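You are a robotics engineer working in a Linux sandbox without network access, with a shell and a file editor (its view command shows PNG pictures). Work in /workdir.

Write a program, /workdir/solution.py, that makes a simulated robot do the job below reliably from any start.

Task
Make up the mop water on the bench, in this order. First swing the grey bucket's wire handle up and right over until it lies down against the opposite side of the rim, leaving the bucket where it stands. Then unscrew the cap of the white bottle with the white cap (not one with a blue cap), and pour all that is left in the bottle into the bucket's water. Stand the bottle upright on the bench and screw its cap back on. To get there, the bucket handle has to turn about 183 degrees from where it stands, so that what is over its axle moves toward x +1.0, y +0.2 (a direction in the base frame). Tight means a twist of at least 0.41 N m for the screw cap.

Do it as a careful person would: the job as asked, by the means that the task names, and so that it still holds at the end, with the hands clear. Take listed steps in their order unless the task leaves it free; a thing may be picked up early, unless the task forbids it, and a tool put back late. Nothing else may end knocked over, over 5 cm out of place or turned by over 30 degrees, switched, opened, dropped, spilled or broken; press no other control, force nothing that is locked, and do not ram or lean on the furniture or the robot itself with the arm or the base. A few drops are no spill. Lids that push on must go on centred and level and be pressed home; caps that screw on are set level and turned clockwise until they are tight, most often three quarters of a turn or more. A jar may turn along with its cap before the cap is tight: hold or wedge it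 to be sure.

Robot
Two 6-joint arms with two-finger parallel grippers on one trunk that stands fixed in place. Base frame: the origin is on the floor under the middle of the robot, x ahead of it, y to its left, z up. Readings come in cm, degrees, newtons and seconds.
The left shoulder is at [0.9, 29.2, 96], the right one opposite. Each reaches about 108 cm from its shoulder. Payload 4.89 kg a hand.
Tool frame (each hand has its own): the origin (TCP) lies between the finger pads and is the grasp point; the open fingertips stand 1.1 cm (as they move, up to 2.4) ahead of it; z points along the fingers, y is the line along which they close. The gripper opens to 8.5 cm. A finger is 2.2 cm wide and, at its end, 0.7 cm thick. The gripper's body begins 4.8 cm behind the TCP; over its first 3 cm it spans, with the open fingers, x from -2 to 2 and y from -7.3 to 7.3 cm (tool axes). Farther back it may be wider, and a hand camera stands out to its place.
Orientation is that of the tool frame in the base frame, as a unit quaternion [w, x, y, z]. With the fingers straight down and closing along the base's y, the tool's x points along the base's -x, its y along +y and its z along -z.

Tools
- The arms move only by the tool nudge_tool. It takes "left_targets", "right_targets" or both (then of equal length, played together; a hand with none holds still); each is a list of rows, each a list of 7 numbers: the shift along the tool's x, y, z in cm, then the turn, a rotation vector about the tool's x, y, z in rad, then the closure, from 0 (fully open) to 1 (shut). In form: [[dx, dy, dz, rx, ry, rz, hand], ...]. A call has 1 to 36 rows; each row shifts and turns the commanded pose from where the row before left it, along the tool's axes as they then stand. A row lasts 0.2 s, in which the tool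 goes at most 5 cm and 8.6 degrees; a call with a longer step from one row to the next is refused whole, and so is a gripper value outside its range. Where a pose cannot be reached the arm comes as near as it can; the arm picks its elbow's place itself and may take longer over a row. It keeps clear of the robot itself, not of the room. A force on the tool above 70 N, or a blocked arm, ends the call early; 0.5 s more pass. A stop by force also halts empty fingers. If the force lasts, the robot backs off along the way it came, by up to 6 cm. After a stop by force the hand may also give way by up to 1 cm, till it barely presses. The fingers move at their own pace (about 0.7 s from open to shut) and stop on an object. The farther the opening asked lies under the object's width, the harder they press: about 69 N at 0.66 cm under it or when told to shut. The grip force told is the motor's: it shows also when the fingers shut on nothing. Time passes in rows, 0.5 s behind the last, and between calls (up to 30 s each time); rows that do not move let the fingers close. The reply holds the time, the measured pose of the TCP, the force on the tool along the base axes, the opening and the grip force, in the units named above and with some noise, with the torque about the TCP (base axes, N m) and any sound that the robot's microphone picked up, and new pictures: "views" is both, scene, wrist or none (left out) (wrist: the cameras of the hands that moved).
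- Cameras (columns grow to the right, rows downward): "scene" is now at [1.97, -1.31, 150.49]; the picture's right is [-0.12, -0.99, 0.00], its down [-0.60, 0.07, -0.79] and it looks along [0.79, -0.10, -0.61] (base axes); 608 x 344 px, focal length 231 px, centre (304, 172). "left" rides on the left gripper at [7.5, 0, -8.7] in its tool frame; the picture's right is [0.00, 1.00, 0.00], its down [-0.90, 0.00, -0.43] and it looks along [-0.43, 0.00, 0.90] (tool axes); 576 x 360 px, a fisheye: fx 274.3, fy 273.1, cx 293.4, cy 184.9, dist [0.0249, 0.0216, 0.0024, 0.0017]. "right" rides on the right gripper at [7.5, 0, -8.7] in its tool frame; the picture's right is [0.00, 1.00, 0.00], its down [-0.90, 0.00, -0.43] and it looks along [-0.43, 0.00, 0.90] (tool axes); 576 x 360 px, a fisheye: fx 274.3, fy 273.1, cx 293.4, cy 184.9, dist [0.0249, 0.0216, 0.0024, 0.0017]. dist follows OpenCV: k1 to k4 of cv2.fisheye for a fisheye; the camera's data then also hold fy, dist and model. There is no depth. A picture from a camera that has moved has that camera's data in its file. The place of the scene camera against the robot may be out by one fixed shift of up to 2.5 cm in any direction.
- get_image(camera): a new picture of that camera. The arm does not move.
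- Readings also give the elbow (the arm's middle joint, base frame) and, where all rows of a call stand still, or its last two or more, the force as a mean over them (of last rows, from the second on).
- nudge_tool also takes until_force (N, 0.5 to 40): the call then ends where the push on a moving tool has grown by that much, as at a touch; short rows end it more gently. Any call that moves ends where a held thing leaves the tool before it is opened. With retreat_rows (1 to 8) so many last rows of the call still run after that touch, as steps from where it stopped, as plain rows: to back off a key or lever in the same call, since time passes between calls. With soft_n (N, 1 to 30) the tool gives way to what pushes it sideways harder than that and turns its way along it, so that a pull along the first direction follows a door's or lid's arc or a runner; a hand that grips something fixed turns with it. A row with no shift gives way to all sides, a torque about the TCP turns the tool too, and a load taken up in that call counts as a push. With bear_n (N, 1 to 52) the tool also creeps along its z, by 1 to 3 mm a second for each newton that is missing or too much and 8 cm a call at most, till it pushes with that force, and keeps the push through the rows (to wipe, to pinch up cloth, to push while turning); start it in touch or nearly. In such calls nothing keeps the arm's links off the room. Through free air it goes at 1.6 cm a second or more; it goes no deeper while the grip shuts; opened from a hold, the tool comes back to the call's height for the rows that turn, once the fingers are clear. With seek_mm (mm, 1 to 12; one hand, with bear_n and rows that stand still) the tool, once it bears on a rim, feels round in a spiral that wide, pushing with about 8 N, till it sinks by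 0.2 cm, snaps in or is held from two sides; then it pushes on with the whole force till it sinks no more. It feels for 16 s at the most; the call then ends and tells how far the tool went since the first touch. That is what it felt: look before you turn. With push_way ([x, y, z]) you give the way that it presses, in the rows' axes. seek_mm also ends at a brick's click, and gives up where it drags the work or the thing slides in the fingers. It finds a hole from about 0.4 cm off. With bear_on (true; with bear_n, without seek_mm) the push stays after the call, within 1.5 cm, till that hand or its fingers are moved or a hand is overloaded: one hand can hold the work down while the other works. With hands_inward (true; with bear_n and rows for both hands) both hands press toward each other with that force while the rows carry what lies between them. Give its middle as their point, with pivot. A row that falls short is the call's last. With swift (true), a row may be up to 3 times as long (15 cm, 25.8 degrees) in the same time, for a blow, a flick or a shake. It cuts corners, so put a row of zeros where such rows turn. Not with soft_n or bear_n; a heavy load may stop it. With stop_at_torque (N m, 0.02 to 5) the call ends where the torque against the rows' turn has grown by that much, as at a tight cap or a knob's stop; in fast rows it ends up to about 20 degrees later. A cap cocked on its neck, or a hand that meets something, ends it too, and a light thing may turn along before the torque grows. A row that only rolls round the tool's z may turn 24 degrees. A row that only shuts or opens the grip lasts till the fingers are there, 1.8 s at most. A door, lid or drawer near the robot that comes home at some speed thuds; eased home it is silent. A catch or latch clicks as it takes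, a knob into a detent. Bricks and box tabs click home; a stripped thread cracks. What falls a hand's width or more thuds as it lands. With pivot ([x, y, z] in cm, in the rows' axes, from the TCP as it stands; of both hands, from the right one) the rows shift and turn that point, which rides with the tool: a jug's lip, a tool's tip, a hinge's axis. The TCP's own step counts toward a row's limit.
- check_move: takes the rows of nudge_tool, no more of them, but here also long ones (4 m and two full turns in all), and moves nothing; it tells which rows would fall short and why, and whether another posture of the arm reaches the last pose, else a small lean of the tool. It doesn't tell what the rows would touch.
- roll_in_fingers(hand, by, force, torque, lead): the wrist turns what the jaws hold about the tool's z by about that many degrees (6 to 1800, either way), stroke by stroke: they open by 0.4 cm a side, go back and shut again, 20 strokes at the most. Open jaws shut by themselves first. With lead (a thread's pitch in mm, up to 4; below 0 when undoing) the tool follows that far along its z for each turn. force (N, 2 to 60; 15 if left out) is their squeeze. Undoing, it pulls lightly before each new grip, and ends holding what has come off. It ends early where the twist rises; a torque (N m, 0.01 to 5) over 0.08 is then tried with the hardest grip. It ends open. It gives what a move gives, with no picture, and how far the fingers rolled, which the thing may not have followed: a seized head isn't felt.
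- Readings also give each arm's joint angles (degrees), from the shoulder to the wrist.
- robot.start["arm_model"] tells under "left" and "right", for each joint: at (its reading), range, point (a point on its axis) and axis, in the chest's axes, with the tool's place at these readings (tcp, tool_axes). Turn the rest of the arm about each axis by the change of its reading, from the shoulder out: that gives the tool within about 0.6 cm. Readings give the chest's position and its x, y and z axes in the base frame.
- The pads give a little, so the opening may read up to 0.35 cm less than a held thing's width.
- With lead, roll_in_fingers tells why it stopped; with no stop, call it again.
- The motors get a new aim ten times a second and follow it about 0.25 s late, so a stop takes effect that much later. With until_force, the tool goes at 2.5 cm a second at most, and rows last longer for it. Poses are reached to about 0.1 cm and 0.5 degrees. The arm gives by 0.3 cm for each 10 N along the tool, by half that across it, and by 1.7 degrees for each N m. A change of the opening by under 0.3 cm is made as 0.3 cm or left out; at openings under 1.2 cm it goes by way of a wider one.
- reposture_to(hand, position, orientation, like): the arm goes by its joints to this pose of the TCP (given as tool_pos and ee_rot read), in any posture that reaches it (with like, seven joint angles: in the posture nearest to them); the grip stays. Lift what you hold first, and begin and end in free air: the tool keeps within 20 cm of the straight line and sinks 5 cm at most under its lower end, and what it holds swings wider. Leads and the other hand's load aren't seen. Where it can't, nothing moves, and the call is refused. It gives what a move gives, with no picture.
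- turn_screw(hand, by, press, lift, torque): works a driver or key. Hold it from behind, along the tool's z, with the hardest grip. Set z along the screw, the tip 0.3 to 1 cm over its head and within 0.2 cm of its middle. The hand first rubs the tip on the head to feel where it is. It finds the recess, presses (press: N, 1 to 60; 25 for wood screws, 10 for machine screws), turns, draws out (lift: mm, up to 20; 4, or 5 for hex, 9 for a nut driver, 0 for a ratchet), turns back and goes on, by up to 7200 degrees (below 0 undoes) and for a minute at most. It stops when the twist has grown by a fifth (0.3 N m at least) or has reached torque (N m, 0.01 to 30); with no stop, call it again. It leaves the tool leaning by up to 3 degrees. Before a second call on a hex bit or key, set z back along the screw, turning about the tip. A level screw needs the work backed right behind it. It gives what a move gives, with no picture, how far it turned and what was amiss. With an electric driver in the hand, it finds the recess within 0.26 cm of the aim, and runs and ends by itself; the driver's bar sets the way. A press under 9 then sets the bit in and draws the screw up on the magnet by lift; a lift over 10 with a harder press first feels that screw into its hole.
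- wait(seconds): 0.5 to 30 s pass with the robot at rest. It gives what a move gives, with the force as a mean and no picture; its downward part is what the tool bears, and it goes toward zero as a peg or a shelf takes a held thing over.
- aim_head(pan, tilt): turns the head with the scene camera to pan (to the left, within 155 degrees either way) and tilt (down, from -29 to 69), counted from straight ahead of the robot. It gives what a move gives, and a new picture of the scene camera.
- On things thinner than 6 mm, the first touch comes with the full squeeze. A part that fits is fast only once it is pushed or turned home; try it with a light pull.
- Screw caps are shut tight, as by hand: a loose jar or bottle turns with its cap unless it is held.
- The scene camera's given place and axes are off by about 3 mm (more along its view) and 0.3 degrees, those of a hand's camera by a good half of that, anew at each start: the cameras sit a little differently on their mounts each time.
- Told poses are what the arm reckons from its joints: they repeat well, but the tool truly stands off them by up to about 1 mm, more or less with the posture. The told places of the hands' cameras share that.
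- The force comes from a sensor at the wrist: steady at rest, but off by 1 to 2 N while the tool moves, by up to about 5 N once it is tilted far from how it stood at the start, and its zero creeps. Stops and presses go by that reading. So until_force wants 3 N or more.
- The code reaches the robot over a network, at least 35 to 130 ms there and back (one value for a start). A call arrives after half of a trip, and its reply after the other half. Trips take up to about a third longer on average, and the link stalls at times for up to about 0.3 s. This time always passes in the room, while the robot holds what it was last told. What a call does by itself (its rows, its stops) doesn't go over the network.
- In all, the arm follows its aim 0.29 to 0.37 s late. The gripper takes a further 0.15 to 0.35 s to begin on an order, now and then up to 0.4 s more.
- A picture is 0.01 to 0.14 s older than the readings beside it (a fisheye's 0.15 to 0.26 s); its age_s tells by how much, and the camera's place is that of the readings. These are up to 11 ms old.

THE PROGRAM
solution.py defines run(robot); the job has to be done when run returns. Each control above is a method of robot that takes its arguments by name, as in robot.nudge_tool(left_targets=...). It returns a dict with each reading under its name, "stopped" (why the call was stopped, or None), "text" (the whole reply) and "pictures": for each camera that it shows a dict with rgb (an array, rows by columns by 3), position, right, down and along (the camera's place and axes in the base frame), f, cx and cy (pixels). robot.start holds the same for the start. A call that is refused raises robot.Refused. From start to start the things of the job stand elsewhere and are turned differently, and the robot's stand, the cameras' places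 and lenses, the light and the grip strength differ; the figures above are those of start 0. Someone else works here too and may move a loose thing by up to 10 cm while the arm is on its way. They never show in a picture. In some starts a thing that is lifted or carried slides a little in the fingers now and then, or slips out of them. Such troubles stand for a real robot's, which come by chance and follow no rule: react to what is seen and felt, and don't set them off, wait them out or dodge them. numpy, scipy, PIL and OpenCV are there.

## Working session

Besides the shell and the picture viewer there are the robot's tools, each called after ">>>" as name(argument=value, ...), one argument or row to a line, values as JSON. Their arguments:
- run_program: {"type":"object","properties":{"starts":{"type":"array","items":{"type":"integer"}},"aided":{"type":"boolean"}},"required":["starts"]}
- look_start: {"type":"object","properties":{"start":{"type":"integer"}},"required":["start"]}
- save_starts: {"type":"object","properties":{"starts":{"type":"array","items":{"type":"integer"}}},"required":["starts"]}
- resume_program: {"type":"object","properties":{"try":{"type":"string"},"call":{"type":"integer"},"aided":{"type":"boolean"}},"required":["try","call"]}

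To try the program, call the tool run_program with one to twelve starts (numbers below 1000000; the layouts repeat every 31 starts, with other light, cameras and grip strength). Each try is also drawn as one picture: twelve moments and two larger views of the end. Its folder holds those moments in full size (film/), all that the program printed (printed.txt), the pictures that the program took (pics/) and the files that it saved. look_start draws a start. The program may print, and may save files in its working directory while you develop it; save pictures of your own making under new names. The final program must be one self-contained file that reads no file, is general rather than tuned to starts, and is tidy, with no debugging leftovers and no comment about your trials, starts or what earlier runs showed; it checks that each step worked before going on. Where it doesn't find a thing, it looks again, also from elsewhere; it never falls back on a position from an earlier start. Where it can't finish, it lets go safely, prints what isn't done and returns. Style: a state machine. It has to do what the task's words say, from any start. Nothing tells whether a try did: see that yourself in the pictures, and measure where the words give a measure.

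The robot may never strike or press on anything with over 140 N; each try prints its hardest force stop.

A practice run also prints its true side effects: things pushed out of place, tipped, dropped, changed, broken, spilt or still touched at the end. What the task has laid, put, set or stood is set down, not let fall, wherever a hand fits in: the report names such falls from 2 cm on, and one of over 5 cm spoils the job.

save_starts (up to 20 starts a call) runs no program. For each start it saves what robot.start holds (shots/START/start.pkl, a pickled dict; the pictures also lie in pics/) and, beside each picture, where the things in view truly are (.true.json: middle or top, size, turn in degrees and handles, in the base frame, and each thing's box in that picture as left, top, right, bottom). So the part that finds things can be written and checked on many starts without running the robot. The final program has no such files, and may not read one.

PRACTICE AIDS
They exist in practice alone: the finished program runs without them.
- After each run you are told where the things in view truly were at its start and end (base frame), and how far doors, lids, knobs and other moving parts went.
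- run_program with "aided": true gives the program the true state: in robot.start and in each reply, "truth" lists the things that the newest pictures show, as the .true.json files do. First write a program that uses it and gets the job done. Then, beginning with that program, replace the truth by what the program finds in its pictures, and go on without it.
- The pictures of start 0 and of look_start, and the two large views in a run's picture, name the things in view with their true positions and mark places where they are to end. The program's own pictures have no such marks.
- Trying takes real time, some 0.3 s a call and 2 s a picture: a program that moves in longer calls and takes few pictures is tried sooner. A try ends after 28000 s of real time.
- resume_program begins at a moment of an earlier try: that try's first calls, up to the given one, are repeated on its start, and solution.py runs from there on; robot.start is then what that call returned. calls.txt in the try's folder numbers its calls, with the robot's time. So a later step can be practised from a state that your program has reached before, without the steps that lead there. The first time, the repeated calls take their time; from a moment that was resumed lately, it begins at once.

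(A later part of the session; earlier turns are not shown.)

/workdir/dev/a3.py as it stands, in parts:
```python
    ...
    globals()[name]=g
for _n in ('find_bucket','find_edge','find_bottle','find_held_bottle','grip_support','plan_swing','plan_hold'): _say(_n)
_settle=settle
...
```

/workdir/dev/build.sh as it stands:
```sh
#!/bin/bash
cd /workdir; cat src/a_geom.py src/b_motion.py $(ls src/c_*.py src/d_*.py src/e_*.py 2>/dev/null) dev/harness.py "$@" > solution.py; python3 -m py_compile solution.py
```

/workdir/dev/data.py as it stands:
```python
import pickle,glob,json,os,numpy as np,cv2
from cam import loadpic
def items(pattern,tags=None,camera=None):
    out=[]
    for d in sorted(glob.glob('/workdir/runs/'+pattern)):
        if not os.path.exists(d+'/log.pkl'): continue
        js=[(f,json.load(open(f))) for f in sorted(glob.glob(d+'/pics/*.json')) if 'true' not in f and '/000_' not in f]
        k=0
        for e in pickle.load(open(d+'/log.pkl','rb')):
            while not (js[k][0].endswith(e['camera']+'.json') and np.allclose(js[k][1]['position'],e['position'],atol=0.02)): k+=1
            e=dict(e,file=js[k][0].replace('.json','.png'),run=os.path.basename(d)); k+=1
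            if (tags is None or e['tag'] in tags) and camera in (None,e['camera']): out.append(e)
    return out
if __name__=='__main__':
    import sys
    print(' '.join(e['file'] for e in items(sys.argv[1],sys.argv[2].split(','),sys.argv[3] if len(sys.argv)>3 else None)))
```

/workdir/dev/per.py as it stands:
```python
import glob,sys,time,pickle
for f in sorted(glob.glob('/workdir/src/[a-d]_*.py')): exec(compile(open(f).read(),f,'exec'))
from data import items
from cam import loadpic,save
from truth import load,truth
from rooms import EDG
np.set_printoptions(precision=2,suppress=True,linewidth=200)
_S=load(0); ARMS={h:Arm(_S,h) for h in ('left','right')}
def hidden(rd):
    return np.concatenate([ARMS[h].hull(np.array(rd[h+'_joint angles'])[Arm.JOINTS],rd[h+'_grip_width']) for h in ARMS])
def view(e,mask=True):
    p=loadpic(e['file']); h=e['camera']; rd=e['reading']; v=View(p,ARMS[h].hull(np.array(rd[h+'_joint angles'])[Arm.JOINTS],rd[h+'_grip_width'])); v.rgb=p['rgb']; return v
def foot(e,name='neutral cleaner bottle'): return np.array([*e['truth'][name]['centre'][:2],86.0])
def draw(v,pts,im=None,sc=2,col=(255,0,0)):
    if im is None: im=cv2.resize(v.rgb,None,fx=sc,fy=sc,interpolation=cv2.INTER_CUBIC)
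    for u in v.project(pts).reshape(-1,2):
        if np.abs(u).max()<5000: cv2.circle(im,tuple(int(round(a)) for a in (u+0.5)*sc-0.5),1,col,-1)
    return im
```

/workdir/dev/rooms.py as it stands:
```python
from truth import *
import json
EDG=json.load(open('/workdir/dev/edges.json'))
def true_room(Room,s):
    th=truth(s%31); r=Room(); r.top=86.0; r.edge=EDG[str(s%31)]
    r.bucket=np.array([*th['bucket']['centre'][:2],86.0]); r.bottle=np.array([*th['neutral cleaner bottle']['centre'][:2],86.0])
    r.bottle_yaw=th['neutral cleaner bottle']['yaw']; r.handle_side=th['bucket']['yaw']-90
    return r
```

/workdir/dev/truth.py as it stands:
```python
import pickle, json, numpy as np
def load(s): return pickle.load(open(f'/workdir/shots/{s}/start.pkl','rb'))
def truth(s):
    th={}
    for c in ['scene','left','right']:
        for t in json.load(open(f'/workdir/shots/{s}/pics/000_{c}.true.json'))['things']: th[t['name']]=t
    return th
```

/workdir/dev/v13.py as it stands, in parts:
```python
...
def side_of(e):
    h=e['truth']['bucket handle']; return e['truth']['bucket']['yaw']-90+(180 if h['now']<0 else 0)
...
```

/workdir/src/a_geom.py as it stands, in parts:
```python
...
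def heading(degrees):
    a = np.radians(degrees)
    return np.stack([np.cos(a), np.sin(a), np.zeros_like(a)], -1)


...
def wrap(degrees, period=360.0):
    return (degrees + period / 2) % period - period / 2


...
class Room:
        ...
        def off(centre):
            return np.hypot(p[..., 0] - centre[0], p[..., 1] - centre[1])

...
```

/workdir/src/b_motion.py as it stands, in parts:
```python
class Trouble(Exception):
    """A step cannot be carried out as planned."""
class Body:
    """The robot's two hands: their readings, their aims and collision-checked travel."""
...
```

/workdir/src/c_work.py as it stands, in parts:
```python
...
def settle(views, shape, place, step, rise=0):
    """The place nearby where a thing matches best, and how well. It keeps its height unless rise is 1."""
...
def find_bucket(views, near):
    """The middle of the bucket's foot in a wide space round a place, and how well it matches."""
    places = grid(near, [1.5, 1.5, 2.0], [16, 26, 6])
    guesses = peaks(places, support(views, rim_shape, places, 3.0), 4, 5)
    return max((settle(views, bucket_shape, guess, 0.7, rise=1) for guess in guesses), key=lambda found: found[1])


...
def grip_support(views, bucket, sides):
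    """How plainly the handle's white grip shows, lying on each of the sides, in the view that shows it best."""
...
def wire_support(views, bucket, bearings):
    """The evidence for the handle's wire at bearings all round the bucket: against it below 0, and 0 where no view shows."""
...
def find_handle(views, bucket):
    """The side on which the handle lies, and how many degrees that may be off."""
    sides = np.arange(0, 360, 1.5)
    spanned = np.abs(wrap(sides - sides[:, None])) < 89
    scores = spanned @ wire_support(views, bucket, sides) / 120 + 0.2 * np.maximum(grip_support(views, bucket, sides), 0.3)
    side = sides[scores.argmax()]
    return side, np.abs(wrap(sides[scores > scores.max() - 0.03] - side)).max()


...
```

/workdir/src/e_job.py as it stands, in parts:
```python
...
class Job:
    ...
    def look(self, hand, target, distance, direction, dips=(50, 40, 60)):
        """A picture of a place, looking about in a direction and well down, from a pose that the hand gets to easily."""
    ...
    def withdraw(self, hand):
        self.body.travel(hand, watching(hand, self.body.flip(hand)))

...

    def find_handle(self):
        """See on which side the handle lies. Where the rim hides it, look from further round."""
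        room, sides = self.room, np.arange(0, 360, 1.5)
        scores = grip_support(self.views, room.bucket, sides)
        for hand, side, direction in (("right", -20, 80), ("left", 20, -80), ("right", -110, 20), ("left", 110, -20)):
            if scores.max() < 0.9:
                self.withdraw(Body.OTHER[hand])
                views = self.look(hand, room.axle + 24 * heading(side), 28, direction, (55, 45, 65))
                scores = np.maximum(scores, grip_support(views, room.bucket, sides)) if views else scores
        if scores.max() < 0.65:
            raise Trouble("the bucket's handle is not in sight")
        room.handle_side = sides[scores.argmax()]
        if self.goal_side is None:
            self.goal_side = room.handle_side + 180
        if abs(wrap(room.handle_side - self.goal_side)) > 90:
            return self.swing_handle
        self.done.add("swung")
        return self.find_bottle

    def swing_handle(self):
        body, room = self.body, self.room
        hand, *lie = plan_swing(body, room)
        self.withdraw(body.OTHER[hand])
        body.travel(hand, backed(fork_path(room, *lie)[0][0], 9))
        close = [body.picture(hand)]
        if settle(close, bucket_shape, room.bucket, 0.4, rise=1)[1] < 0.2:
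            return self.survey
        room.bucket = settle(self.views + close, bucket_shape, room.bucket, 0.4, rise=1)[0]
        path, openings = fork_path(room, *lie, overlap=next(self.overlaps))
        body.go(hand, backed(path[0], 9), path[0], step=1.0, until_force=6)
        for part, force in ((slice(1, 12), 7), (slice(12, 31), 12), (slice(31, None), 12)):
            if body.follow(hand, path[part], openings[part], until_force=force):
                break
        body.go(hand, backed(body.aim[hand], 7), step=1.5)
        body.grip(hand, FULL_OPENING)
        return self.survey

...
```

```bash
cd /workdir && cut -c1-260 runs/018_start118/printed.txt | sed -n '1,200p' | grep -v '^ *$' | tail -110
```

```text
===== find_bottle
   #19 nudge  t=55.2 Rx13 p=[60.14,-39.08,126.73] F=[0.4,-0.9,0.4] T=[0.11,0.07,-0.01] w=8.52 g=0.1 q=[-12,0,0,75,86,88,-12]
   #21 get_i {'camera': 'right'} t=None
  > find_bottle (array([ 63.59, -39.11,  86.09]), np.float64(60.0), np.float64(0.7221470525389556))
  > plan_hold None
===== shift_bottle
   #22 nudge  t=57.9 Lx2 p=[37.41,53.87,138.82] F=[-0.2,2.2,-2.0] T=[-0.34,-0.03,-0.05] w=8.4 g=0.1 q=[-71,-9,0,62,20,59,-142]
   #23 nudge  t=59.7 Rx1 p=[60.11,-39.12,126.74] F=[0.5,-0.7,0.5] T=[0.09,0.1,-0.03] w=6.04 g=0.1 q=[-12,0,0,75,86,88,-12]
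   #24 nudge  t=61.1 Rx4 p=[63.58,-39.16,118.15] F=[0.2,0.4,-0.3] T=[-0.07,0.03,0.01] w=6.04 g=0.0 q=[-11,10,0,74,84,90,-3]
   #26 get_i {'camera': 'right'} t=None
  > find_bottle (array([ 63.59, -39.07,  86.09]), np.float64(60.0), np.float64(0.6679710166820588))
   #27 nudge  t=64.2 Rx5 p=[63.58,-39.12,112.15] F=[0.0,0.0,0.6] T=[0.0,0.0,0.01] w=6.04 g=0.0 q=[-11,9,0,83,92,90,-3]
   #28 nudge {'until_force': 6} t=66.4 Rx8 p=[63.59,-39.12,108.13] F=[0.4,0.2,0.3] T=[-0.03,0.06,0.01] w=6.04 g=0.1 q=[-11,10,0,88,98,90,-3]
   #29 nudge  t=68.4 Rx1 p=[63.59,-39.11,108.14] F=[0.4,0.1,0.7] T=[0.03,0.06,0.02] w=3.4 g=58.4 q=[-11,10,0,88,98,90,-3]
   #30 nudge  t=69.9 Rx4 p=[63.57,-39.12,109.66] F=[0.7,0.0,-2.6] T=[0.0,0.11,0.0] w=3.4 g=58.9 q=[-11,10,0,86,96,90,-3]
   #31 nudge  t=73.3 Rx14 p=[58.29,-28.01,109.66] F=[0.6,-0.3,-1.9] T=[0.05,0.08,0.0] w=3.4 g=58.7 q=[0,5,0,92,97,90,-7]
   #32 nudge {'until_force': 5} t=75.4 Rx10 p=[58.39,-27.99,108.13] F=[0.6,0.3,0.6] T=[-0.03,0.13,0.01] w=3.4 g=58.6 q=[1,5,0,94,99,90,-7] STOP: stopped in row 8 (right hand): the force on the tool changed by as much as was asked; the commanded pose now lies o
   #33 nudge  t=76.9 Rx1 p=[58.39,-27.99,108.13] F=[0.8,-0.2,0.0] T=[0.03,0.12,0.01] w=6.04 g=0.0 q=[1,5,0,94,99,90,-7]
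   #34 nudge  t=78.9 Rx7 p=[58.33,-27.98,118.13] F=[0.2,-0.3,-0.8] T=[0.03,0.04,-0.01] w=6.04 g=0.1 q=[1,5,0,80,84,90,-7]
   #36 get_i {'camera': 'right'} t=None
  > find_bottle (array([ 58.38, -27.87,  86.09]), np.float64(75.0), np.float64(0.6628940766373135))
  > plan_hold -15.0
===== hold_bottle
   #37 nudge  t=81.3 Rx1 p=[58.32,-27.98,118.13] F=[-0.1,-0.6,-1.2] T=[0.08,0.01,-0.01] w=6.04 g=0.1 q=[1,5,0,80,84,90,-7]
   #38 nudge  t=84.4 Rx12 p=[58.29,-27.9,118.13] F=[0.1,-0.5,-0.5] T=[0.07,0.02,-0.01] w=6.04 g=0.1 q=[1,5,0,79,84,90,-90]
   #39 nudge  t=89.2 Lx21 p=[53.57,30.57,143.12] F=[-0.2,2.9,-1.3] T=[-0.13,0.06,-0.11] w=8.4 g=0.0 q=[-35,-10,0,75,30,16,0]
   #40 repos {'hand': 'left'} t=90.7 Lx0 p=[59.96,35.07,154.14] F=[-0.3,2.3,1.4] T=[0.37,0.31,-0.13] w=8.4 g=0.1 q=[-35,-10,0,75,30,-16,1]
   #41 nudge  t=99.2 Lx35 p=[48.14,-25.12,99.05] F=[-0.7,1.7,4.1] T=[0.26,0.69,-0.18] w=8.4 g=0.2 q=[61,41,0,78,30,-136,0]
   #43 get_i {'camera': 'right'} t=None
  > find_bottle (array([ 58.55, -27.87,  86.09]), np.float64(75.0), np.float64(0.7277264116808697))
   #44 nudge  t=101.8 Lx3 p=[51.82,-26.03,99.09] F=[-1.8,2.1,3.3] T=[0.25,0.56,-0.19] w=8.4 g=0.1 q=[58,44,0,73,27,-134,0]
   #45 nudge {'until_force': 6} t=105.3 Lx10 p=[58.6,-27.8,99.13] F=[-2.0,1.8,3.4] T=[0.24,0.59,-0.16] w=8.4 g=0.1 q=[54,49,0,62,22,-130,0]
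   #46 nudge  t=107.3 Lx1 p=[58.58,-27.81,99.13] F=[-2.2,1.7,3.5] T=[0.25,0.61,-0.17] w=6.72 g=57.3 q=[54,49,0,62,22,-130,0]
===== unscrew_cap
   #47 nudge  t=108.5 Rx3 p=[58.33,-27.86,118.13] F=[0.0,-0.4,-0.5] T=[0.06,0.01,0.01] w=6.04 g=0.1 q=[1,5,0,79,84,90,-90]
   #49 get_i {'camera': 'right'} t=None
   #50 nudge  t=112.7 Rx12 p=[58.38,-27.88,118.1] F=[0.2,0.3,-0.7] T=[-0.04,0.04,0.0] w=6.04 g=0.1 q=[1,5,0,79,84,90,90]
   #52 get_i {'camera': 'right'} t=None
   #53 nudge  t=115.7 Rx6 p=[58.35,-27.89,118.13] F=[-0.3,-0.3,-0.1] T=[0.05,-0.03,0.0] w=6.04 g=0.0 q=[1,5,0,79,84,90,0]
  > find_bottle (array([ 58.52, -27.69,  86.09]), np.float64(75.0), np.float64(0.6794170748730318))
   #54 nudge  t=117.8 Rx5 p=[58.44,-27.76,111.3] F=[0.4,-0.1,0.1] T=[0.0,0.06,0.02] w=6.04 g=0.1 q=[1,5,0,89,94,90,0]
   #55 nudge  t=119.6 Rx1 p=[58.45,-27.77,111.3] F=[0.1,0.2,-0.3] T=[-0.04,0.02,0.01] w=0.0 g=37.8 q=[1,5,0,89,94,90,0]
   #56 nudge {'until_force': 4} t=122.7 Rx22 p=[58.44,-27.74,109.9] F=[-0.1,0.3,1.0] T=[-0.04,0.02,0.01] w=0.0 g=48.8 q=[1,5,0,91,96,90,0] STOP: stopped in row 13 (right hand): the force on the tool changed by as much as was asked; the commanded pose now lies 
   #57 nudge  t=123.8 Rx2 p=[58.56,-27.71,111.35] F=[0.3,0.1,-1.0] T=[-0.01,0.04,0.0] w=0.0 g=37.3 q=[1,5,0,89,94,90,0]
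   #58 nudge  t=125.4 Rx1 p=[58.56,-27.71,111.36] F=[0.0,0.0,-1.0] T=[0.01,0.0,0.0] w=6.04 g=0.0 q=[1,5,0,89,94,90,0]
  > felt 107.50913412123285
   #59 nudge {'until_force': 8} t=127.5 Rx7 p=[58.56,-27.69,108.09] F=[0.0,0.5,0.8] T=[-0.08,0.02,0.01] w=6.04 g=0.0 q=[1,5,0,94,99,90,0]
   #60 nudge  t=129.5 Rx1 p=[58.56,-27.7,108.1] F=[0.1,0.0,0.7] T=[-0.07,0.02,0.0] w=3.36 g=58.5 q=[1,5,0,94,99,90,0]
   #61 roll_ {'hand': 'right', 'by': -900, 'force': 50, 'lead': -3} t=162.7 Rx0 p=[58.59,-27.75,108.93] F=[0.0,0.2,-0.9] T=[-0.05,0.0,0.0] w=3.36 g=58.9 q=[1,6,0,92,97,90,-153] STOP: it has come off its thread and is still held || fingers rolled: -331.0 | stro
   #62 nudge {'until_force': 12} t=164.7 Rx7 p=[58.59,-27.74,111.5] F=[0.2,-0.2,-1.0] T=[0.03,0.02,-0.01] w=3.36 g=58.6 q=[1,5,0,88,93,90,-153]
   #63 nudge  t=166.3 Rx5 p=[58.52,-27.66,118.15] F=[-0.2,-0.4,-1.2] T=[0.06,-0.01,0.0] w=3.36 g=58.9 q=[1,5,0,78,84,90,-153]
   #64 nudge  t=168.8 Rx9 p=[58.5,-27.68,118.15] F=[0.2,-0.1,-0.7] T=[0.01,0.05,0.01] w=3.31 g=58.2 q=[1,6,0,78,83,90,0]
   #65 get_i {'camera': 'scene'} t=None
===== lift_bottle
   #66 nudge  t=171.2 Lx8 p=[58.58,-27.85,103.17] F=[-1.2,1.6,1.0] T=[0.21,0.49,-0.16] w=6.72 g=57.8 q=[54,47,0,60,18,-130,-1]
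   #67 nudge  t=174.3 Lx12 p=[44.65,-18.19,103.05] F=[-1.0,1.5,1.6] T=[0.25,0.57,-0.14] w=6.72 g=57.1 q=[60,29,0,92,32,-136,-1]
   #69 get_i {'camera': 'left'} t=None
  > find_held_bottle (array([ 44.16, -18.18,  89.67]), np.float64(0.3459775669892356))
   #70 nudge  t=180.9 Lx24 p=[60.21,9.31,130.78] F=[-0.9,2.0,0.7] T=[0.3,0.43,-0.15] w=6.72 g=57.2 q=[12,-3,0,90,-3,-72,0]
===== pour
   #71 wait {'seconds': 1.5} t=183.0 Lx0 p=[60.22,9.3,130.77] F=[-0.7,2.1,0.6] T=[0.3,0.42,-0.17] w=6.72 g=57.4 q=[12,-3,0,90,-3,-72,0] Rx0 p=[58.51,-27.67,118.14] F=[0.2,0.0,-0.7] T=[-0.02,0.05,-0.01] w=3.31 g=59.2 q=[1,5,0,78,83,90,0]
   #72 nudge  t=190.8 Lx36 p=[63.89,15.05,124.16] F=[-1.1,2.4,0.4] T=[0.26,0.35,-0.18] w=6.72 g=56.1 q=[2,-2,0,98,7,-62,-107]
   #73 nudge  t=195.4 Lx20 p=[60.61,9.34,126.12] F=[-0.3,3.1,1.9] T=[0.28,0.43,-0.32] w=6.72 g=53.4 q=[12,-3,0,96,4,-72,-166]
   #74 wait {'seconds': 2} t=198.0 Lx0 p=[60.6,9.34,126.11] F=[-0.8,2.9,1.9] T=[0.27,0.43,-0.26] w=6.72 g=53.1 q=[12,-3,0,96,4,-72,-166] Rx0 p=[58.51,-27.67,118.14] F=[-0.1,0.0,-0.7] T=[-0.01,-0.01,0.0] w=3.31 g=58.8 q=[1,5,0,78,83,90,0]
   #75 wait {'seconds': 2} t=200.5 Lx0 p=[60.6,9.33,126.11] F=[-0.6,3.1,1.9] T=[0.28,0.44,-0.3] w=6.72 g=53.4 q=[12,-3,0,96,4,-72,-166] Rx0 p=[58.51,-27.67,118.14] F=[0.2,0.1,-0.9] T=[-0.03,0.05,0.0] w=3.31 g=58.3 q=[1,5,0,78,83,90,0]
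   #76 wait {'seconds': 2} t=203.1 Lx0 p=[60.6,9.34,126.11] F=[-0.6,3.0,2.0] T=[0.28,0.44,-0.28] w=6.72 g=53.3 q=[12,-3,0,96,4,-72,-166] Rx0 p=[58.51,-27.67,118.14] F=[0.5,0.1,-0.9] T=[-0.03,0.1,0.0] w=3.31 g=58.6 q=[1,5,0,78,83,90,0]
   #77 nudge  t=209.3 Lx28 p=[60.67,9.39,130.59] F=[-0.8,3.0,1.4] T=[0.27,0.36,-0.28] w=6.65 g=49.9 q=[12,-3,0,90,-3,-72,0]
   #78 wait {'seconds': 1.5} t=211.4 Lx0 p=[60.66,9.39,130.6] F=[-1.1,2.9,1.4] T=[0.26,0.37,-0.25] w=6.65 g=50.5 q=[12,-3,0,90,-3,-72,0] Rx0 p=[58.51,-27.67,118.14] F=[0.4,0.4,-0.8] T=[-0.06,0.07,0.0] w=3.31 g=58.3 q=[1,5,0,78,83,90,0]
===== stand_bottle
   #80 get_i {'camera': 'left'} t=None
  > find_held_bottle (array([ 59.9 ,   9.61, 117.22]), np.float64(0.3146447410018233))
   #81 nudge  t=217.8 Lx23 p=[44.85,-18.23,106.43] F=[-1.2,2.1,2.9] T=[0.25,0.57,-0.21] w=6.6 g=49.0 q=[60,27,0,89,27,-136,-1]
   #82 nudge {'until_force': 8} t=226.4 Lx20 p=[58.65,-27.73,103.58] F=[-0.9,2.5,3.0] T=[0.25,0.59,-0.27] w=6.6 g=49.0 q=[54,47,0,60,18,-130,0]
   #84 get_i {'camera': 'left'} t=None
  > find_held_bottle (array([ 58.18, -27.77,  90.13]), np.float64(0.24318742154120765))
   #85 nudge {'until_force': 5} t=231.6 Lx19 p=[58.66,-27.77,99.26] F=[-1.0,2.1,3.9] T=[0.23,0.59,-0.21] w=6.6 g=49.3 q=[54,49,0,62,22,-130,0] STOP: stopped in row 17 (left hand): the force on the tool changed by as much as was asked; the commanded pose now li
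   #86 nudge  t=233.0 Lx1 p=[58.66,-27.77,99.26] F=[-1.2,1.9,3.3] T=[0.23,0.57,-0.16] w=8.47 g=0.1 q=[54,49,0,62,22,-130,0]
   #87 nudge  t=233.9 Lx1 p=[58.25,-27.83,99.1] F=[-0.9,1.9,3.4] T=[0.25,0.58,-0.18] w=8.47 g=0.1 q=[55,49,0,63,23,-130,0]
   #88 nudge  t=236.1 Lx1 p=[58.23,-27.8,99.08] F=[-0.9,1.4,3.5] T=[0.27,0.58,-0.13] w=6.65 g=58.8 q=[55,49,0,63,23,-130,0]
===== seat_cap
   #89 nudge  t=238.0 Rx6 p=[58.51,-27.68,118.12] F=[0.4,-0.2,-0.6] T=[0.0,0.06,0.01] w=3.31 g=59.0 q=[1,6,0,78,83,90,-90]
   #91 get_i {'camera': 'right'} t=None
   #92 nudge  t=242.1 Rx12 p=[58.51,-27.69,118.11] F=[0.3,0.0,-0.6] T=[0.0,0.05,0.0] w=3.31 g=58.7 q=[1,6,0,78,83,90,90]
   #94 get_i {'camera': 'right'} t=None
   #95 nudge  t=245.1 Rx6 p=[58.51,-27.68,118.1] F=[0.3,0.1,-0.3] T=[-0.02,0.06,0.01] w=3.31 g=58.5 q=[1,5,0,79,84,90,0]
  > find_bottle (array([ 58.48, -27.84,  86.01]), np.float64(-4.5), np.float64(0.4825597356546024))
   #96 nudge  t=247.0 Rx5 p=[58.46,-27.79,111.16] F=[0.2,0.4,0.4] T=[-0.04,0.04,0.01] w=3.31 g=58.9 q=[1,5,0,89,94,90,0]
   #97 nudge {'until_force': 5} t=249.6 Rx14 p=[58.43,-27.78,109.38] F=[-0.2,0.1,1.4] T=[-0.05,-0.02,-0.01] w=3.31 g=58.4 q=[1,5,0,92,96,90,0] STOP: stopped in row 11 (right hand): the force on the tool changed by as much as was asked; the commanded pose now l
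   #98 nudge {'bear_n': 10, 'seek_mm': 4} t=267.9 Rx10 p=[58.57,-27.72,108.14] F=[-2.7,-1.2,9.2] T=[-0.04,0.07,-0.01] w=3.31 g=58.9 q=[1,6,0,93,98,90,-1] || the right tool went since the first touch: [0.12, 0.03, 0.01]
   #99 nudge  t=270.0 Rx1 p=[58.54,-27.75,108.14] F=[0.2,0.1,-0.7] T=[-0.02,0.05,-0.01] w=4.6 g=0.1 q=[1,6,0,93,98,90,-1]
   #100 nudge  t=270.8 Rx1 p=[58.63,-27.76,108.05] F=[0.4,0.3,-0.1] T=[-0.04,0.07,-0.01] w=4.63 g=0.0 q=[1,6,0,93,98,90,-1]
===== tighten_cap
   #101 roll_ {'hand': 'right', 'by': 720, 'force': 30, 'lead': 3, 'torque': 0.8} t=300.3 Rx0 p=[58.51,-27.77,107.89] F=[0.4,0.2,-1.1] T=[-0.03,0.07,0.01] w=4.92 g=0.0 q=[1,6,0,93,98,89,46] STOP: the twist at the wrist rose to the torque asked for || fingers r
   #102 nudge  t=301.5 Rx1 p=[58.51,-27.77,107.89] F=[0.1,0.1,-0.8] T=[-0.03,0.04,0.0] w=6.04 g=0.0 q=[1,6,0,93,98,89,46]
   #103 nudge  t=302.8 Rx3 p=[58.61,-27.78,111.27] F=[0.0,0.4,-0.4] T=[-0.06,0.01,0.0] w=6.04 g=0.0 q=[1,6,0,88,93,89,46]
   #104 nudge  t=304.4 Rx1 p=[58.61,-27.78,111.26] F=[-0.1,0.3,-0.5] T=[-0.04,-0.01,0.0] w=0.0 g=44.5 q=[1,6,0,88,93,89,46]
   #105 nudge {'until_force': 4} t=307.4 Rx22 p=[58.66,-27.73,109.91] F=[0.7,0.0,1.0] T=[-0.01,0.06,0.01] w=0.0 g=49.0 q=[1,6,0,90,95,89,46] STOP: stopped in row 12 (right hand): the force on the tool changed by as much as was asked; the commanded pose now lie
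   #106 nudge  t=308.4 Rx2 p=[58.61,-27.76,111.24] F=[-0.2,0.3,-0.5] T=[-0.03,-0.03,0.0] w=0.0 g=44.9 q=[1,6,0,88,93,89,46]
   #107 nudge  t=310.1 Rx1 p=[58.6,-27.75,111.24] F=[-0.4,0.7,-0.6] T=[-0.1,-0.06,0.0] w=6.0 g=0.0 q=[1,6,0,88,93,89,46]
  > felt 107.51913412123284
   #108 nudge  t=312.3 Rx8 p=[58.46,-27.83,118.11] F=[0.0,1.0,-0.4] T=[-0.15,0.02,0.0] w=6.0 g=0.1 q=[1,5,0,79,84,90,0]
===== finish
   #109 nudge  t=313.6 Lx1 p=[58.24,-27.79,99.08] F=[-1.0,1.4,3.7] T=[0.23,0.6,-0.11] w=8.52 g=0.0 q=[55,49,0,63,23,-130,0]
   #110 nudge  t=316.3 Lx10 p=[47.64,-24.99,99.06] F=[-0.9,2.1,3.2] T=[0.26,0.55,-0.23] w=8.52 g=0.0 q=[61,41,0,78,30,-136,0]
   #112 get_i {'camera': 'right'} t=None
  > find_bottle (array([ 58.48, -27.77,  86.01]), np.float64(-4.5), np.float64(0.658998715276886))
   #113 nudge  t=327.6 Lx36 p=[54.35,33.38,149.96] F=[2.8,-0.1,3.3] T=[0.47,-0.25,-0.14] w=8.52 g=0.0 q=[-19,0,0,108,119,-65,-124]
   #114 nudge  t=332.8 Lx23 p=[34.75,58.84,130.19] F=[-0.2,2.5,-0.1] T=[-0.02,0.1,-0.09] w=8.52 g=0.0 q=[-83,6,0,98,216,-57,-168]
   #115 nudge  t=336.8 Rx16 p=[37.33,-53.92,138.95] F=[2.0,1.5,3.4] T=[-0.46,0.46,0.04] w=6.0 g=0.0 q=[-71,-9,0,61,20,59,-142]
The mop water is made up.
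```

View /workdir/runs/018_start118/film.png

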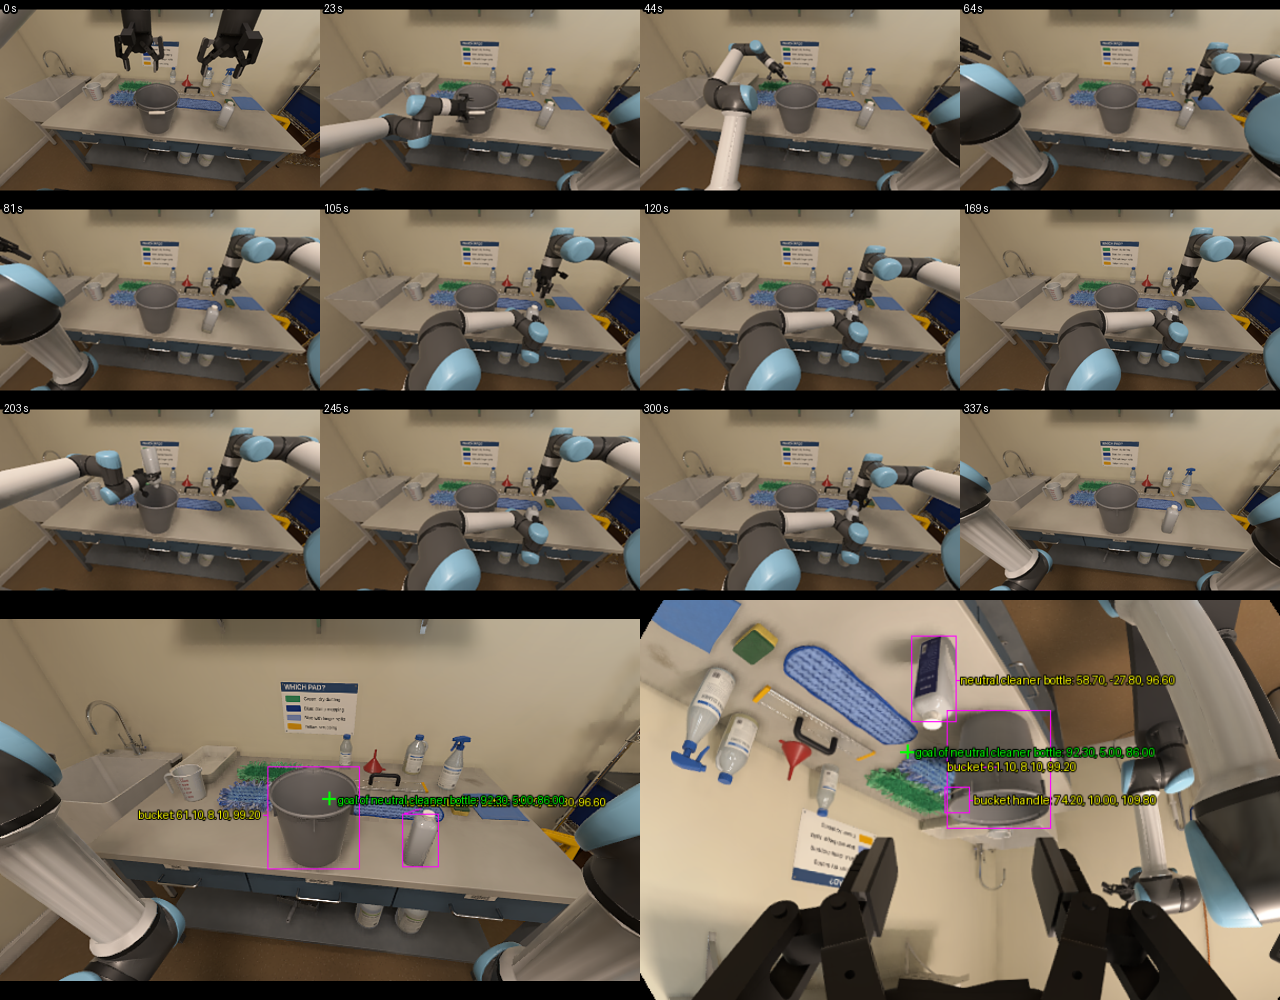

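```bash
cd /workdir/dev && sed -n 1,26p v13.py && cat > v17.py <<'E'
from per import *
from v13 import side_of
sides=np.arange(0,360,1.5); spanned=np.abs(wrap(sides-sides[:,None]))<89
def sc(vs,b): return spanned@wire_support(vs,b,sides)/120+0.2*np.maximum(grip_support(vs,b,sides),0.3)
for r in sorted({e['run'] for e in items('019*')})+sorted({e['run'] for e in items('017*')}):
    es=[e for e in items(r) if e['camera']!='scene' and e['tag'] in('survey','find_handle','swing_handle')][:9]
    o=r; vs=[]; last=None
    for k,e in enumerate(es):
        if e['tag']=='survey' and last!='survey': vs=[]; o+=f' || {wrap(side_of(e)):.0f}:'
        vs.append(view(e)); last=e['tag']
        if len(vs)==2: b,_=find_bucket(vs,np.array([66,0,86.]))
        if len(vs)>=2:
            s=sc(vs,b); t=side_of(e)
            o+=f' {e["tag"][:2]} {s[np.abs(wrap(sides-t))<10].max():.2f}/{s[np.abs(wrap(sides-t-180))<10].max():.2f}'
    print(o,flush=True)
E
python3 v17.py
```

```text
from per import *
from scipy.ndimage import uniform_filter1d
B=np.arange(0,360,1.5)
def wire(view,bucket,margin=1.3):
    core=bucket+HANDLE_RADIUS*heading(B)+(BUCKET_HEIGHT-2.3)*UP; run=heading(B+90)
    across=unit(np.cross(run,view.eye-core)); shown=view.seen(core)*~behind_rim(view,bucket,core); out=[]
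    for line in (core+s*across for s in np.linspace(-0.75,0.75,11)):
        white=view.whiteness(line)
        fl=np.minimum(*[np.clip(white-view.whiteness(line+s*across),-0.1,0.25) for s in (-0.65,0.65)])/0.25
        ed=np.minimum(*[view.edges(at-0.2*run,at+0.2*run,1.0) for at in (line-0.3*across,line+0.3*across)])
        out.append(uniform_filter1d(fl+ed,5,mode='wrap'))
    return np.max(out,0),shown
def side_of(e):
    h=e['truth']['bucket handle']; return e['truth']['bucket']['yaw']-90+(180 if h['now']<0 else 0)
if __name__=='__main__':
  rows=[]
  for r in ('019_start108','019_start124','019_start106','019_start109','019_start100','019_start115','019_start104','019_start101'):
    es=[e for e in items(r) if e['camera']!='scene' and e['tag']!='recover']
    b=find_bucket([view(e) for e in es[:2]],np.array([66,0,86.]))[0]
    for e in es[:9]:
        if e['tag']=='swing_handle': continue
        w,sh=wire(view(e),b); k=int(round((side_of(e)-180)%360/1.5)); w=np.roll(w,-k); sh=np.roll(sh,-k)
        c=np.stack([np.clip(w,0,1.5)/1.5*255]*3,-1); c[sh<0.5]=(0,0,90)
        im=cv2.resize(c[None].astype(np.uint8),(1440,16),interpolation=cv2.INTER_NEAREST); im[:,[360,1080]]=(255,0,0)
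        im=np.hstack([np.zeros((16,260,3),np.uint8),im]); cv2.putText(im,f"{r[9:]} {e['tag'][:6]} {e['camera']} {wrap(side_of(e)):.0f}",(2,12),0,0.45,(255,255,0),1); rows.append(im)
  save(rows,n=1)
019_start100 || -94: su 0.55/-0.04 sw 0.48/-0.04 || 86: su 0.16/-0.26 sw 0.20/-0.24 || 86: su 0.16/-0.26 sw 0.19/-0.25
019_start101 || -98: su 0.53/-0.19 sw 0.49/-0.19 || 83: su 0.38/-0.19
019_start104 || -93: su 0.56/-0.04 sw 0.51/-0.04 || 87: su 0.03/-0.28 fi 0.15/-0.28 fi 0.15/-0.29 fi 0.54/-0.29
019_start106 || -165: su 0.60/-0.02 sw 0.68/-0.02 || 16: su 0.10/-0.20 fi 0.21/-0.20 fi 0.44/-0.16 fi 0.43/-0.19 fi 0.38/-0.38
019_start108 || -13: su 0.12/-0.17 fi 0.17/-0.17 fi 0.37/-0.15 fi 0.37/-0.18 fi 0.35/-0.34 fi 0.35/-0.35 fi 0.31/-0.36 || -13:
019_start109 || -156: su 0.59/-0.00 sw 0.45/-0.00 || 24: su 0.01/-0.41 fi 0.06/-0.41 fi 0.25/-0.41 fi 0.25/-0.44 fi 0.32/-0.42
019_start115 || -78: su 0.62/-0.14 sw 0.61/-0.14 || 102: su -0.13/-0.22 fi -0.13/-0.30 fi 0.03/-0.25 fi 0.03/-0.25 fi 0.47/-0.25
019_start118 || -172: su 0.67/0.02 sw 0.65/0.02 || 8: su 0.08/-0.41 fi 0.25/-0.40 fi 0.37/-0.40 fi 0.36/-0.41 fi 0.40/-0.41
019_start124 || -169: su 0.74/0.04 sw 0.64/0.04 || 12: su 0.04/-0.40 fi 0.23/-0.38 fi 0.40/-0.38 fi 0.38/-0.39 fi 0.37/-0.40
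019_start139 || -13: su 0.18/-0.19 fi 0.20/-0.19 fi 0.35/-0.18 fi 0.34/-0.20 fi 0.31/-0.34 fi 0.30/-0.35 fi 0.27/-0.37 || -13:
019_start149 || -172: su 0.69/0.02 sw 0.66/0.02 || -172: su 0.66/0.03 sw 0.63/0.03 || 9: su 0.07/-0.42 fi 0.25/-0.41
019_start155 || -169: su 0.72/0.04 sw 0.68/0.04 || 12: su 0.03/-0.43 fi 0.21/-0.42 fi 0.38/-0.42 fi 0.36/-0.42 fi 0.36/-0.43
017_start11 || -93: su 0.54/-0.05
017_start13 || -165: su 0.59/0.02
017_start20 || -90: su 0.56/-0.11
017_start22 || -78: su 0.65/-0.15
017_start25 || -172: su 0.75/0.05
017_start27 || -89: su 0.57/-0.17
017_start29 || -81: su 0.60/-0.10
017_start3 || -84: su 0.59/-0.14
017_start36 || -90: su 0.55/-0.10
017_start46 || -13: su 0.12/-0.11
017_start47 || -156: su 0.71/0.01
017_start9 || -101: su 0.57/-0.07
```

```bash
cd /workdir && python3 - <<'E'
import re
p='src/c_work.py'; s=open(p).read()
s=s.replace('''    """The side on which the handle lies, and how many degrees that may be off."""''','''    """The side on which the handle lies, how many degrees that may be off, and how well it matches."""''')
s=s.replace('''    return side, np.abs(wrap(sides[scores > scores.max() - 0.03] - side)).max()
''','''    return side, np.abs(wrap(sides[scores > scores.max() - 0.03] - side)).max(), scores.max()
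''')
open(p,'w').write(s)
p='src/e_job.py'; s=open(p).read()
a=s.index('    def find_handle(self):'); b=s.index('    def swing_handle(self):')
s=s[:a]+'''    def find_handle(self):
        """See on which side the handle lies. Where the rim hides it, look from further round."""
        room = self.room
        side, doubt, score = find_handle(self.views, room.bucket)
        over = lambda: self.goal_side is not None and abs(wrap(side - self.goal_side)) + doubt < 60
        first = 1 if self.goal_side is not None and wrap(self.goal_side) > 45 else -1
        for (out, bearing_out, direction), sense in product(((10, 30, 95), (18, 10, 80), (16, 100, 30)), (first, -first)):
            if score < 0.2 or (doubt > 8 and not over()):
                hand = "left" if sense > 0 else "right"
                self.withdraw(Body.OTHER[hand])
                self.views += self.look(hand, room.axle + out * heading(sense * bearing_out), 35, -sense * direction, (48, 56, 40))
                side, doubt, score = find_handle(self.views, room.bucket)
        if score < 0.12 or (doubt > 14 and not over()):
            raise Trouble("the bucket's handle is not seen lying on the rim")
        room.handle_side = side
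        if self.goal_side is None:
            self.goal_side = side + 180
        if not over():
            return self.swing_handle
        self.done.add("swung")
        return self.find_bottle

'''+s[b:]
s=s.replace('''        room.bucket = settle(self.views + close, bucket_shape, room.bucket, 0.4, rise=1)[0]
''','''        room.bucket = settle(self.views + close, bucket_shape, room.bucket, 0.4, rise=1)[0]
        room.handle_side += np.clip(wrap(find_handle(self.views + close, room.bucket)[0] - room.handle_side), -4, 4)
''')
open(p,'w').write(s)
for p in ('dev/a2.py','dev/a3.py'):
    s=open(p).read().replace("'grip_support','plan_swing'","'find_handle','plan_swing'"); open(p,'w').write(s)
E
dev/build.sh dev/a2.py; cat dev/lay.py; cd dev; python3 lay.py 2>/dev/null | head -40
```

```text
exec(open('/workdir/src/a_geom.py').read())
from rooms import *
for s in range(31):
    r=true_room(Room,s); print(s,'edge',r.edge,'bucket',r.bucket[:2],round(wrap(r.handle_side)),'bottle',r.bottle[:2],round(wrap(r.bottle_yaw-20,90)+20),'dist',round(np.linalg.norm(r.bucket-r.bottle),1))
0 edge 47.4 bucket [62.3  6.6] -169 bottle [ 70.7 -19.2] -11 dist 27.1
1 edge 47.4 bucket [66. 15.] -90 bottle [ 67.4 -20.1] 13 dist 35.1
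2 edge 47.4 bucket [63. 23.] -110 bottle [ 71. -25.] 10 dist 48.7
3 edge 47.4 bucket [62.1  9.8] -84 bottle [ 66.9 -36.1] -25 dist 46.2
4 edge 47.4 bucket [66. 15.] -90 bottle [ 74.6 -26.6] 54 dist 42.5
5 edge 47.4 bucket [66. 15.] -90 bottle [ 64.5 -31.7] 31 dist 46.7
6 edge 52.4 bucket [71. 20.] -90 bottle [ 75.2 -15.1] 25 dist 35.4
7 edge 42.4 bucket [56.4 10.2] -94 bottle [ 58.1 -29.5] -11 dist 39.7
8 edge 52.4 bucket [69.8 -3.6] -98 bottle [ 73.3 -37.4] 49 dist 34.0
9 edge 52.4 bucket [69.5 22.1] -101 bottle [ 79.2 -27.9] 8 dist 50.9
10 edge 42.4 bucket [61. 15.] -90 bottle [ 56.2 -25.3] 8 dist 40.6
11 edge 47.4 bucket [64.1 22.3] -93 bottle [ 74.3 -28.1] 62 dist 51.4
12 edge 47.4 bucket [62.3 12.7] -112 bottle [ 64.1 -21.5] 56 dist 34.2
13 edge 42.4 bucket [56.3 22.3] -165 bottle [ 60.6 -28.2] 53 dist 50.7
14 edge 47.4 bucket [66. 15.] -90 bottle [ 60.3 -18.8] -15 dist 34.3
15 edge 47.4 bucket [62.3 18.7] -13 bottle [ 55.  -28.9] 20 dist 48.2
16 edge 52.4 bucket [67.6  3.9] -156 bottle [ 65.3 -23.6] 54 dist 27.6
17 edge 52.4 bucket [69.2 17.1] -81 bottle [ 70.2 -25.1] 60 dist 42.2
18 edge 42.4 bucket [61. 20.] -90 bottle [ 58.3 -16. ] -9 dist 36.1
19 edge 47.4 bucket [63.1 21.6] -82 bottle [ 70.1 -22.7] 11 dist 44.8
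20 edge 42.4 bucket [61. 10.] -90 bottle [ 68.6 -39.2] 34 dist 49.8
21 edge 52.4 bucket [71. 20.] -90 bottle [ 69.6 -29.8] 51 dist 49.8
22 edge 47.4 bucket [63.6  8. ] -78 bottle [ 69.8 -32.9] 38 dist 41.4
23 edge 47.4 bucket [64.3 15.6] -88 bottle [ 64.3 -16.7] 30 dist 32.3
24 edge 47.4 bucket [61.5 22. ] -107 bottle [ 63.4 -25.5] 31 dist 47.5
25 edge 47.4 bucket [61.   8.1] -172 bottle [ 63.8 -39.1] 61 dist 47.3
26 edge 42.4 bucket [57.9 17.8] -110 bottle [ 64.9 -29.7] 45 dist 48.0
27 edge 47.4 bucket [63.2  4.5] -89 bottle [ 64.4 -17.8] 36 dist 22.3
28 edge 47.4 bucket [66. 15.] -90 bottle [ 74.9 -32.1] 59 dist 47.9
29 edge 52.4 bucket [66.8 22.4] -81 bottle [ 79.6 -17. ] 43 dist 41.4
30 edge 47.4 bucket [60.6 22.6] -92 bottle [ 58.  -16.2] -17 dist 38.9
```

>>> run_program(
  starts=[170,186,180,168,171,177,182,184],
)

```text
start 170: the program ran to its end; ended at 270 s after 150 calls; force stops 0; side effects: flask neutral tipped; picture: runs/020_start170/film.png
truly, at the start (base frame, cm): bucket handle middle [75.2, 15.6, 109.8], turned to 93.0 degrees (shut 93.0, open -93.0); neutral cleaner bottle middle [55.0, -28.9, 96.6], turned -160.0 degrees; bucket middle [62.3, 18.7, 99.2], turned 77.0 degrees; pad bench top top [92.3, 10.0, 86.0], turned -90.0 degrees; screw cap middle [55.0, -28.9, 106.6], turned -160.0 degrees
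truly, at the end (base frame, cm): bucket handle middle [49.3, 21.8, 109.8], turned to -93.0 degrees (shut 93.0, open -93.0); neutral cleaner bottle middle [62.7, -34.5, 89.4], turned 176.0 degrees; bucket middle [62.2, 18.7, 99.2], turned 77.0 degrees; pad bench top top [92.3, 10.0, 86.0], turned -90.0 degrees
truly, parts that move: bucket handle turns from 93 (shut) to -93 (open) degrees: 93 at the start, -93 to 93 on the way, -93 at the end; brush drawer slides from 0 (shut) to 400 (open) mm: 0 at the start, 0 to 0 on the way, 0 at the end; glove drawer slides from 0 (shut) to 400 (open) mm: 0 at the start, 0 to 0 on the way, 0 at the end

start 186: the program ran to its end; ended at 347 s after 123 calls; force stops 0; side effects: none; picture: runs/020_start186/film.png
truly, at the start (base frame, cm): bucket handle middle [49.3, 4.0, 109.8], turned to 93.0 degrees (shut 93.0, open -93.0); neutral cleaner bottle middle [70.7, -19.2, 96.6], turned 169.0 degrees; bucket middle [62.3, 6.6, 99.2], turned -79.0 degrees
truly, at the end (base frame, cm): bucket handle middle [75.4, 9.1, 109.8], turned to -93.0 degrees (shut 93.0, open -93.0); neutral cleaner bottle middle [58.7, -29.6, 96.6], turned 163.0 degrees; bucket middle [62.4, 6.5, 99.2], turned -79.0 degrees; pad bench top top [92.3, 10.0, 86.0], turned -90.0 degrees
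truly, parts that move: bucket handle turns from 93 (shut) to -93 (open) degrees: 93 at the start, -93 to 93 on the way, -93 at the end; brush drawer slides from 0 (shut) to 400 (open) mm: 0 at the start, 0 to 0 on the way, 0 at the end; glove drawer slides from 0 (shut) to 400 (open) mm: 0 at the start, 0 to 0 on the way, 0 at the end

start 180: the program ran to its end; ended at 347 s after 123 calls; force stops 0; side effects: none; picture: runs/020_start180/film.png
truly, at the start (base frame, cm): bucket handle middle [47.9, 6.2, 109.8], turned to 93.0 degrees (shut 93.0, open -93.0); neutral cleaner bottle middle [63.8, -39.1, 96.6], turned 61.0 degrees; bucket middle [61.0, 8.1, 99.2], turned -82.0 degrees
truly, at the end (base frame, cm): bucket handle middle [74.3, 10.0, 109.8], turned to -93.0 degrees (shut 93.0, open -93.0); neutral cleaner bottle middle [58.6, -28.0, 96.6], turned 85.0 degrees; bucket middle [61.1, 8.0, 99.2], turned -81.0 degrees; pad bench top top [92.3, 5.0, 86.0], turned -90.0 degrees
truly, parts that move: bucket handle turns from 93 (shut) to -93 (open) degrees: 93 at the start, -93 to 93 on the way, -93 at the end; brush drawer slides from 0 (shut) to 400 (open) mm: 0 at the start, 0 to 0 on the way, 0 at the end; glove drawer slides from 0 (shut) to 400 (open) mm: 0 at the start, 0 to 0 on the way, 0 at the end

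start 168: the program ran to its end; ended at 425 s after 155 calls; force stops 0; side effects: none; picture: runs/020_start168/film.png
truly, at the start (base frame, cm): bucket handle middle [43.5, 18.9, 109.8], turned to 93.0 degrees (shut 93.0, open -93.0); neutral cleaner bottle middle [60.6, -28.2, 96.6], turned 143.0 degrees; bucket middle [56.3, 22.3, 99.2], turned -75.0 degrees; pad bench top top [87.3, 10.0, 86.0], turned -90.0 degrees; screw cap middle [60.6, -28.2, 106.6], turned 143.0 degrees
truly, at the end (base frame, cm): bucket handle middle [69.3, 25.8, 109.8], turned to -93.0 degrees (shut 93.0, open -93.0); neutral cleaner bottle middle [59.7, -13.6, 96.6], turned -175.0 degrees; bucket middle [56.6, 22.2, 99.2], turned -75.0 degrees; pad bench top top [87.3, 10.0, 86.0], turned -90.0 degrees
truly, parts that move: bucket handle turns from 93 (shut) to -93 (open) degrees: 93 at the start, -93 to 93 on the way, -93 at the end; brush drawer slides from 0 (shut) to 400 (open) mm: 0 at the start, 0 to 0 on the way, 0 at the end; glove drawer slides from 0 (shut) to 400 (open) mm: 0 at the start, 0 to 0 on the way, 0 at the end

start 171: the program ran to its end; ended at 379 s after 142 calls; force stops 0; side effects: none; picture: runs/020_start171/film.png
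truly, at the start (base frame, cm): bucket handle middle [55.5, -1.5, 109.8], turned to 93.0 degrees (shut 93.0, open -93.0); neutral cleaner bottle middle [65.3, -23.6, 96.6], turned 54.0 degrees; bucket middle [67.6, 3.9, 99.2], turned -66.0 degrees; screw cap middle [65.3, -23.6, 106.6], turned 54.0 degrees
truly, at the end (base frame, cm): bucket handle middle [79.8, 9.2, 109.8], turned to -93.0 degrees (shut 93.0, open -93.0); neutral cleaner bottle middle [63.0, -32.2, 96.6], turned 91.0 degrees; bucket middle [67.7, 3.8, 99.2], turned -66.0 degrees; pad bench top top [97.3, 15.0, 86.0], turned -90.0 degrees
truly, parts that move: bucket handle turns from 93 (shut) to -93 (open) degrees: 93 at the start, -93 to 93 on the way, -93 at the end; brush drawer slides from 0 (shut) to 400 (open) mm: 0 at the start, 0 to 0 on the way, 0 at the end; glove drawer slides from 0 (shut) to 400 (open) mm: 0 at the start, 0 to 0 on the way, 0 at the end

start 177: the program ran to its end; ended at 367 s after 134 calls; force stops 0; side effects: none; picture: runs/020_start177/film.png
truly, at the start (base frame, cm): bucket handle middle [66.4, -5.0, 109.8], turned to 93.0 degrees (shut 93.0, open -93.0); neutral cleaner bottle middle [69.8, -32.9, 96.6], turned 38.0 degrees; bucket middle [63.6, 8.0, 99.2], turned 12.0 degrees
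truly, at the end (base frame, cm): bucket handle middle [60.8, 21.1, 109.8], turned to -93.0 degrees (shut 93.0, open -93.0); neutral cleaner bottle middle [58.7, -28.1, 96.6], turned 73.0 degrees; bucket middle [63.6, 8.1, 99.2], turned 12.0 degrees; pad bench top top [92.3, 10.0, 86.0], turned -90.0 degrees; screw cap middle [58.7, -28.1, 106.6], turned -15.0 degrees; damp mop pad middle [88.0, -19.0, 86.5], its own corners [[81.9, 0.9, 86.5], [80.6, -38.5, 86.5], [94.1, -38.9, 86.5], [95.4, 0.4, 86.5]], 100% lying open
truly, parts that move: bucket handle turns from 93 (shut) to -93 (open) degrees: 93 at the start, -93 to 93 on the way, -93 at the end; brush drawer slides from 0 (shut) to 400 (open) mm: 0 at the start, 0 to 0 on the way, 0 at the end; trigger turns from 0 (shut) to 20 (open) degrees: -0 at the start, -0 to -0 on the way, -0 at the end; glove drawer slides from 0 (shut) to 400 (open) mm: 0 at the start, 0 to 0 on the way, 0 at the end

start 182: the program ran to its end; ended at 335 s after 119 calls; force stops 0; side effects: none; picture: runs/020_start182/film.png
truly, at the start (base frame, cm): bucket handle middle [63.5, -8.8, 109.8], turned to 93.0 degrees (shut 93.0, open -93.0); neutral cleaner bottle middle [64.4, -17.8, 96.6], turned 36.0 degrees; bucket middle [63.2, 4.5, 99.2], turned 1.0 degrees
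truly, at the end (base frame, cm): bucket handle middle [62.9, 17.8, 109.8], turned to -93.0 degrees (shut 93.0, open -93.0); neutral cleaner bottle middle [58.7, -31.4, 96.6], turned 66.0 degrees; bucket middle [63.2, 4.5, 99.2], turned 1.0 degrees; pad bench top top [92.3, 10.0, 86.0], turned -90.0 degrees; screw cap middle [58.7, -31.4, 106.6], turned -17.0 degrees
truly, parts that move: bucket handle turns from 93 (shut) to -93 (open) degrees: 93 at the start, -93 to 93 on the way, -93 at the end; brush drawer slides from 0 (shut) to 400 (open) mm: 0 at the start, 0 to 0 on the way, 0 at the end; glove drawer slides from 0 (shut) to 400 (open) mm: 0 at the start, 0 to 0 on the way, 0 at the end

start 184: the program ran to its end; ended at 336 s after 127 calls; force stops 0; side effects: none; picture: runs/020_start184/film.png
truly, at the start (base frame, cm): bucket handle middle [68.9, 9.3, 109.8], turned to 93.0 degrees (shut 93.0, open -93.0); neutral cleaner bottle middle [79.6, -17.0, 96.6], turned -137.0 degrees; bucket middle [66.8, 22.4, 99.2], turned 9.0 degrees; pad bench top top [97.3, 10.0, 86.0], turned -90.0 degrees
truly, at the end (base frame, cm): bucket handle middle [64.7, 35.5, 109.8], turned to -93.0 degrees (shut 93.0, open -93.0); neutral cleaner bottle middle [69.5, -13.1, 96.6], turned -95.0 degrees; bucket middle [66.8, 22.4, 99.2], turned 9.0 degrees; pad bench top top [97.3, 10.0, 86.0], turned -90.0 degrees; screw cap middle [69.5, -13.1, 106.6], turned 175.0 degrees; damp mop pad middle [93.0, -19.0, 86.5], its own corners [[86.9, 0.9, 86.5], [85.6, -38.4, 86.5], [99.1, -38.9, 86.5], [100.4, 0.4, 86.5]], 100% lying open
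truly, parts that move: bucket handle turns from 93 (shut) to -93 (open) degrees: 93 at the start, -93 to 93 on the way, -93 at the end; brush drawer slides from 0 (shut) to 400 (open) mm: 0 at the start, 0 to 0 on the way, 0 at the end; glove drawer slides from 0 (shut) to 400 (open) mm: 0 at the start, 0 to 0 on the way, 0 at the end
```

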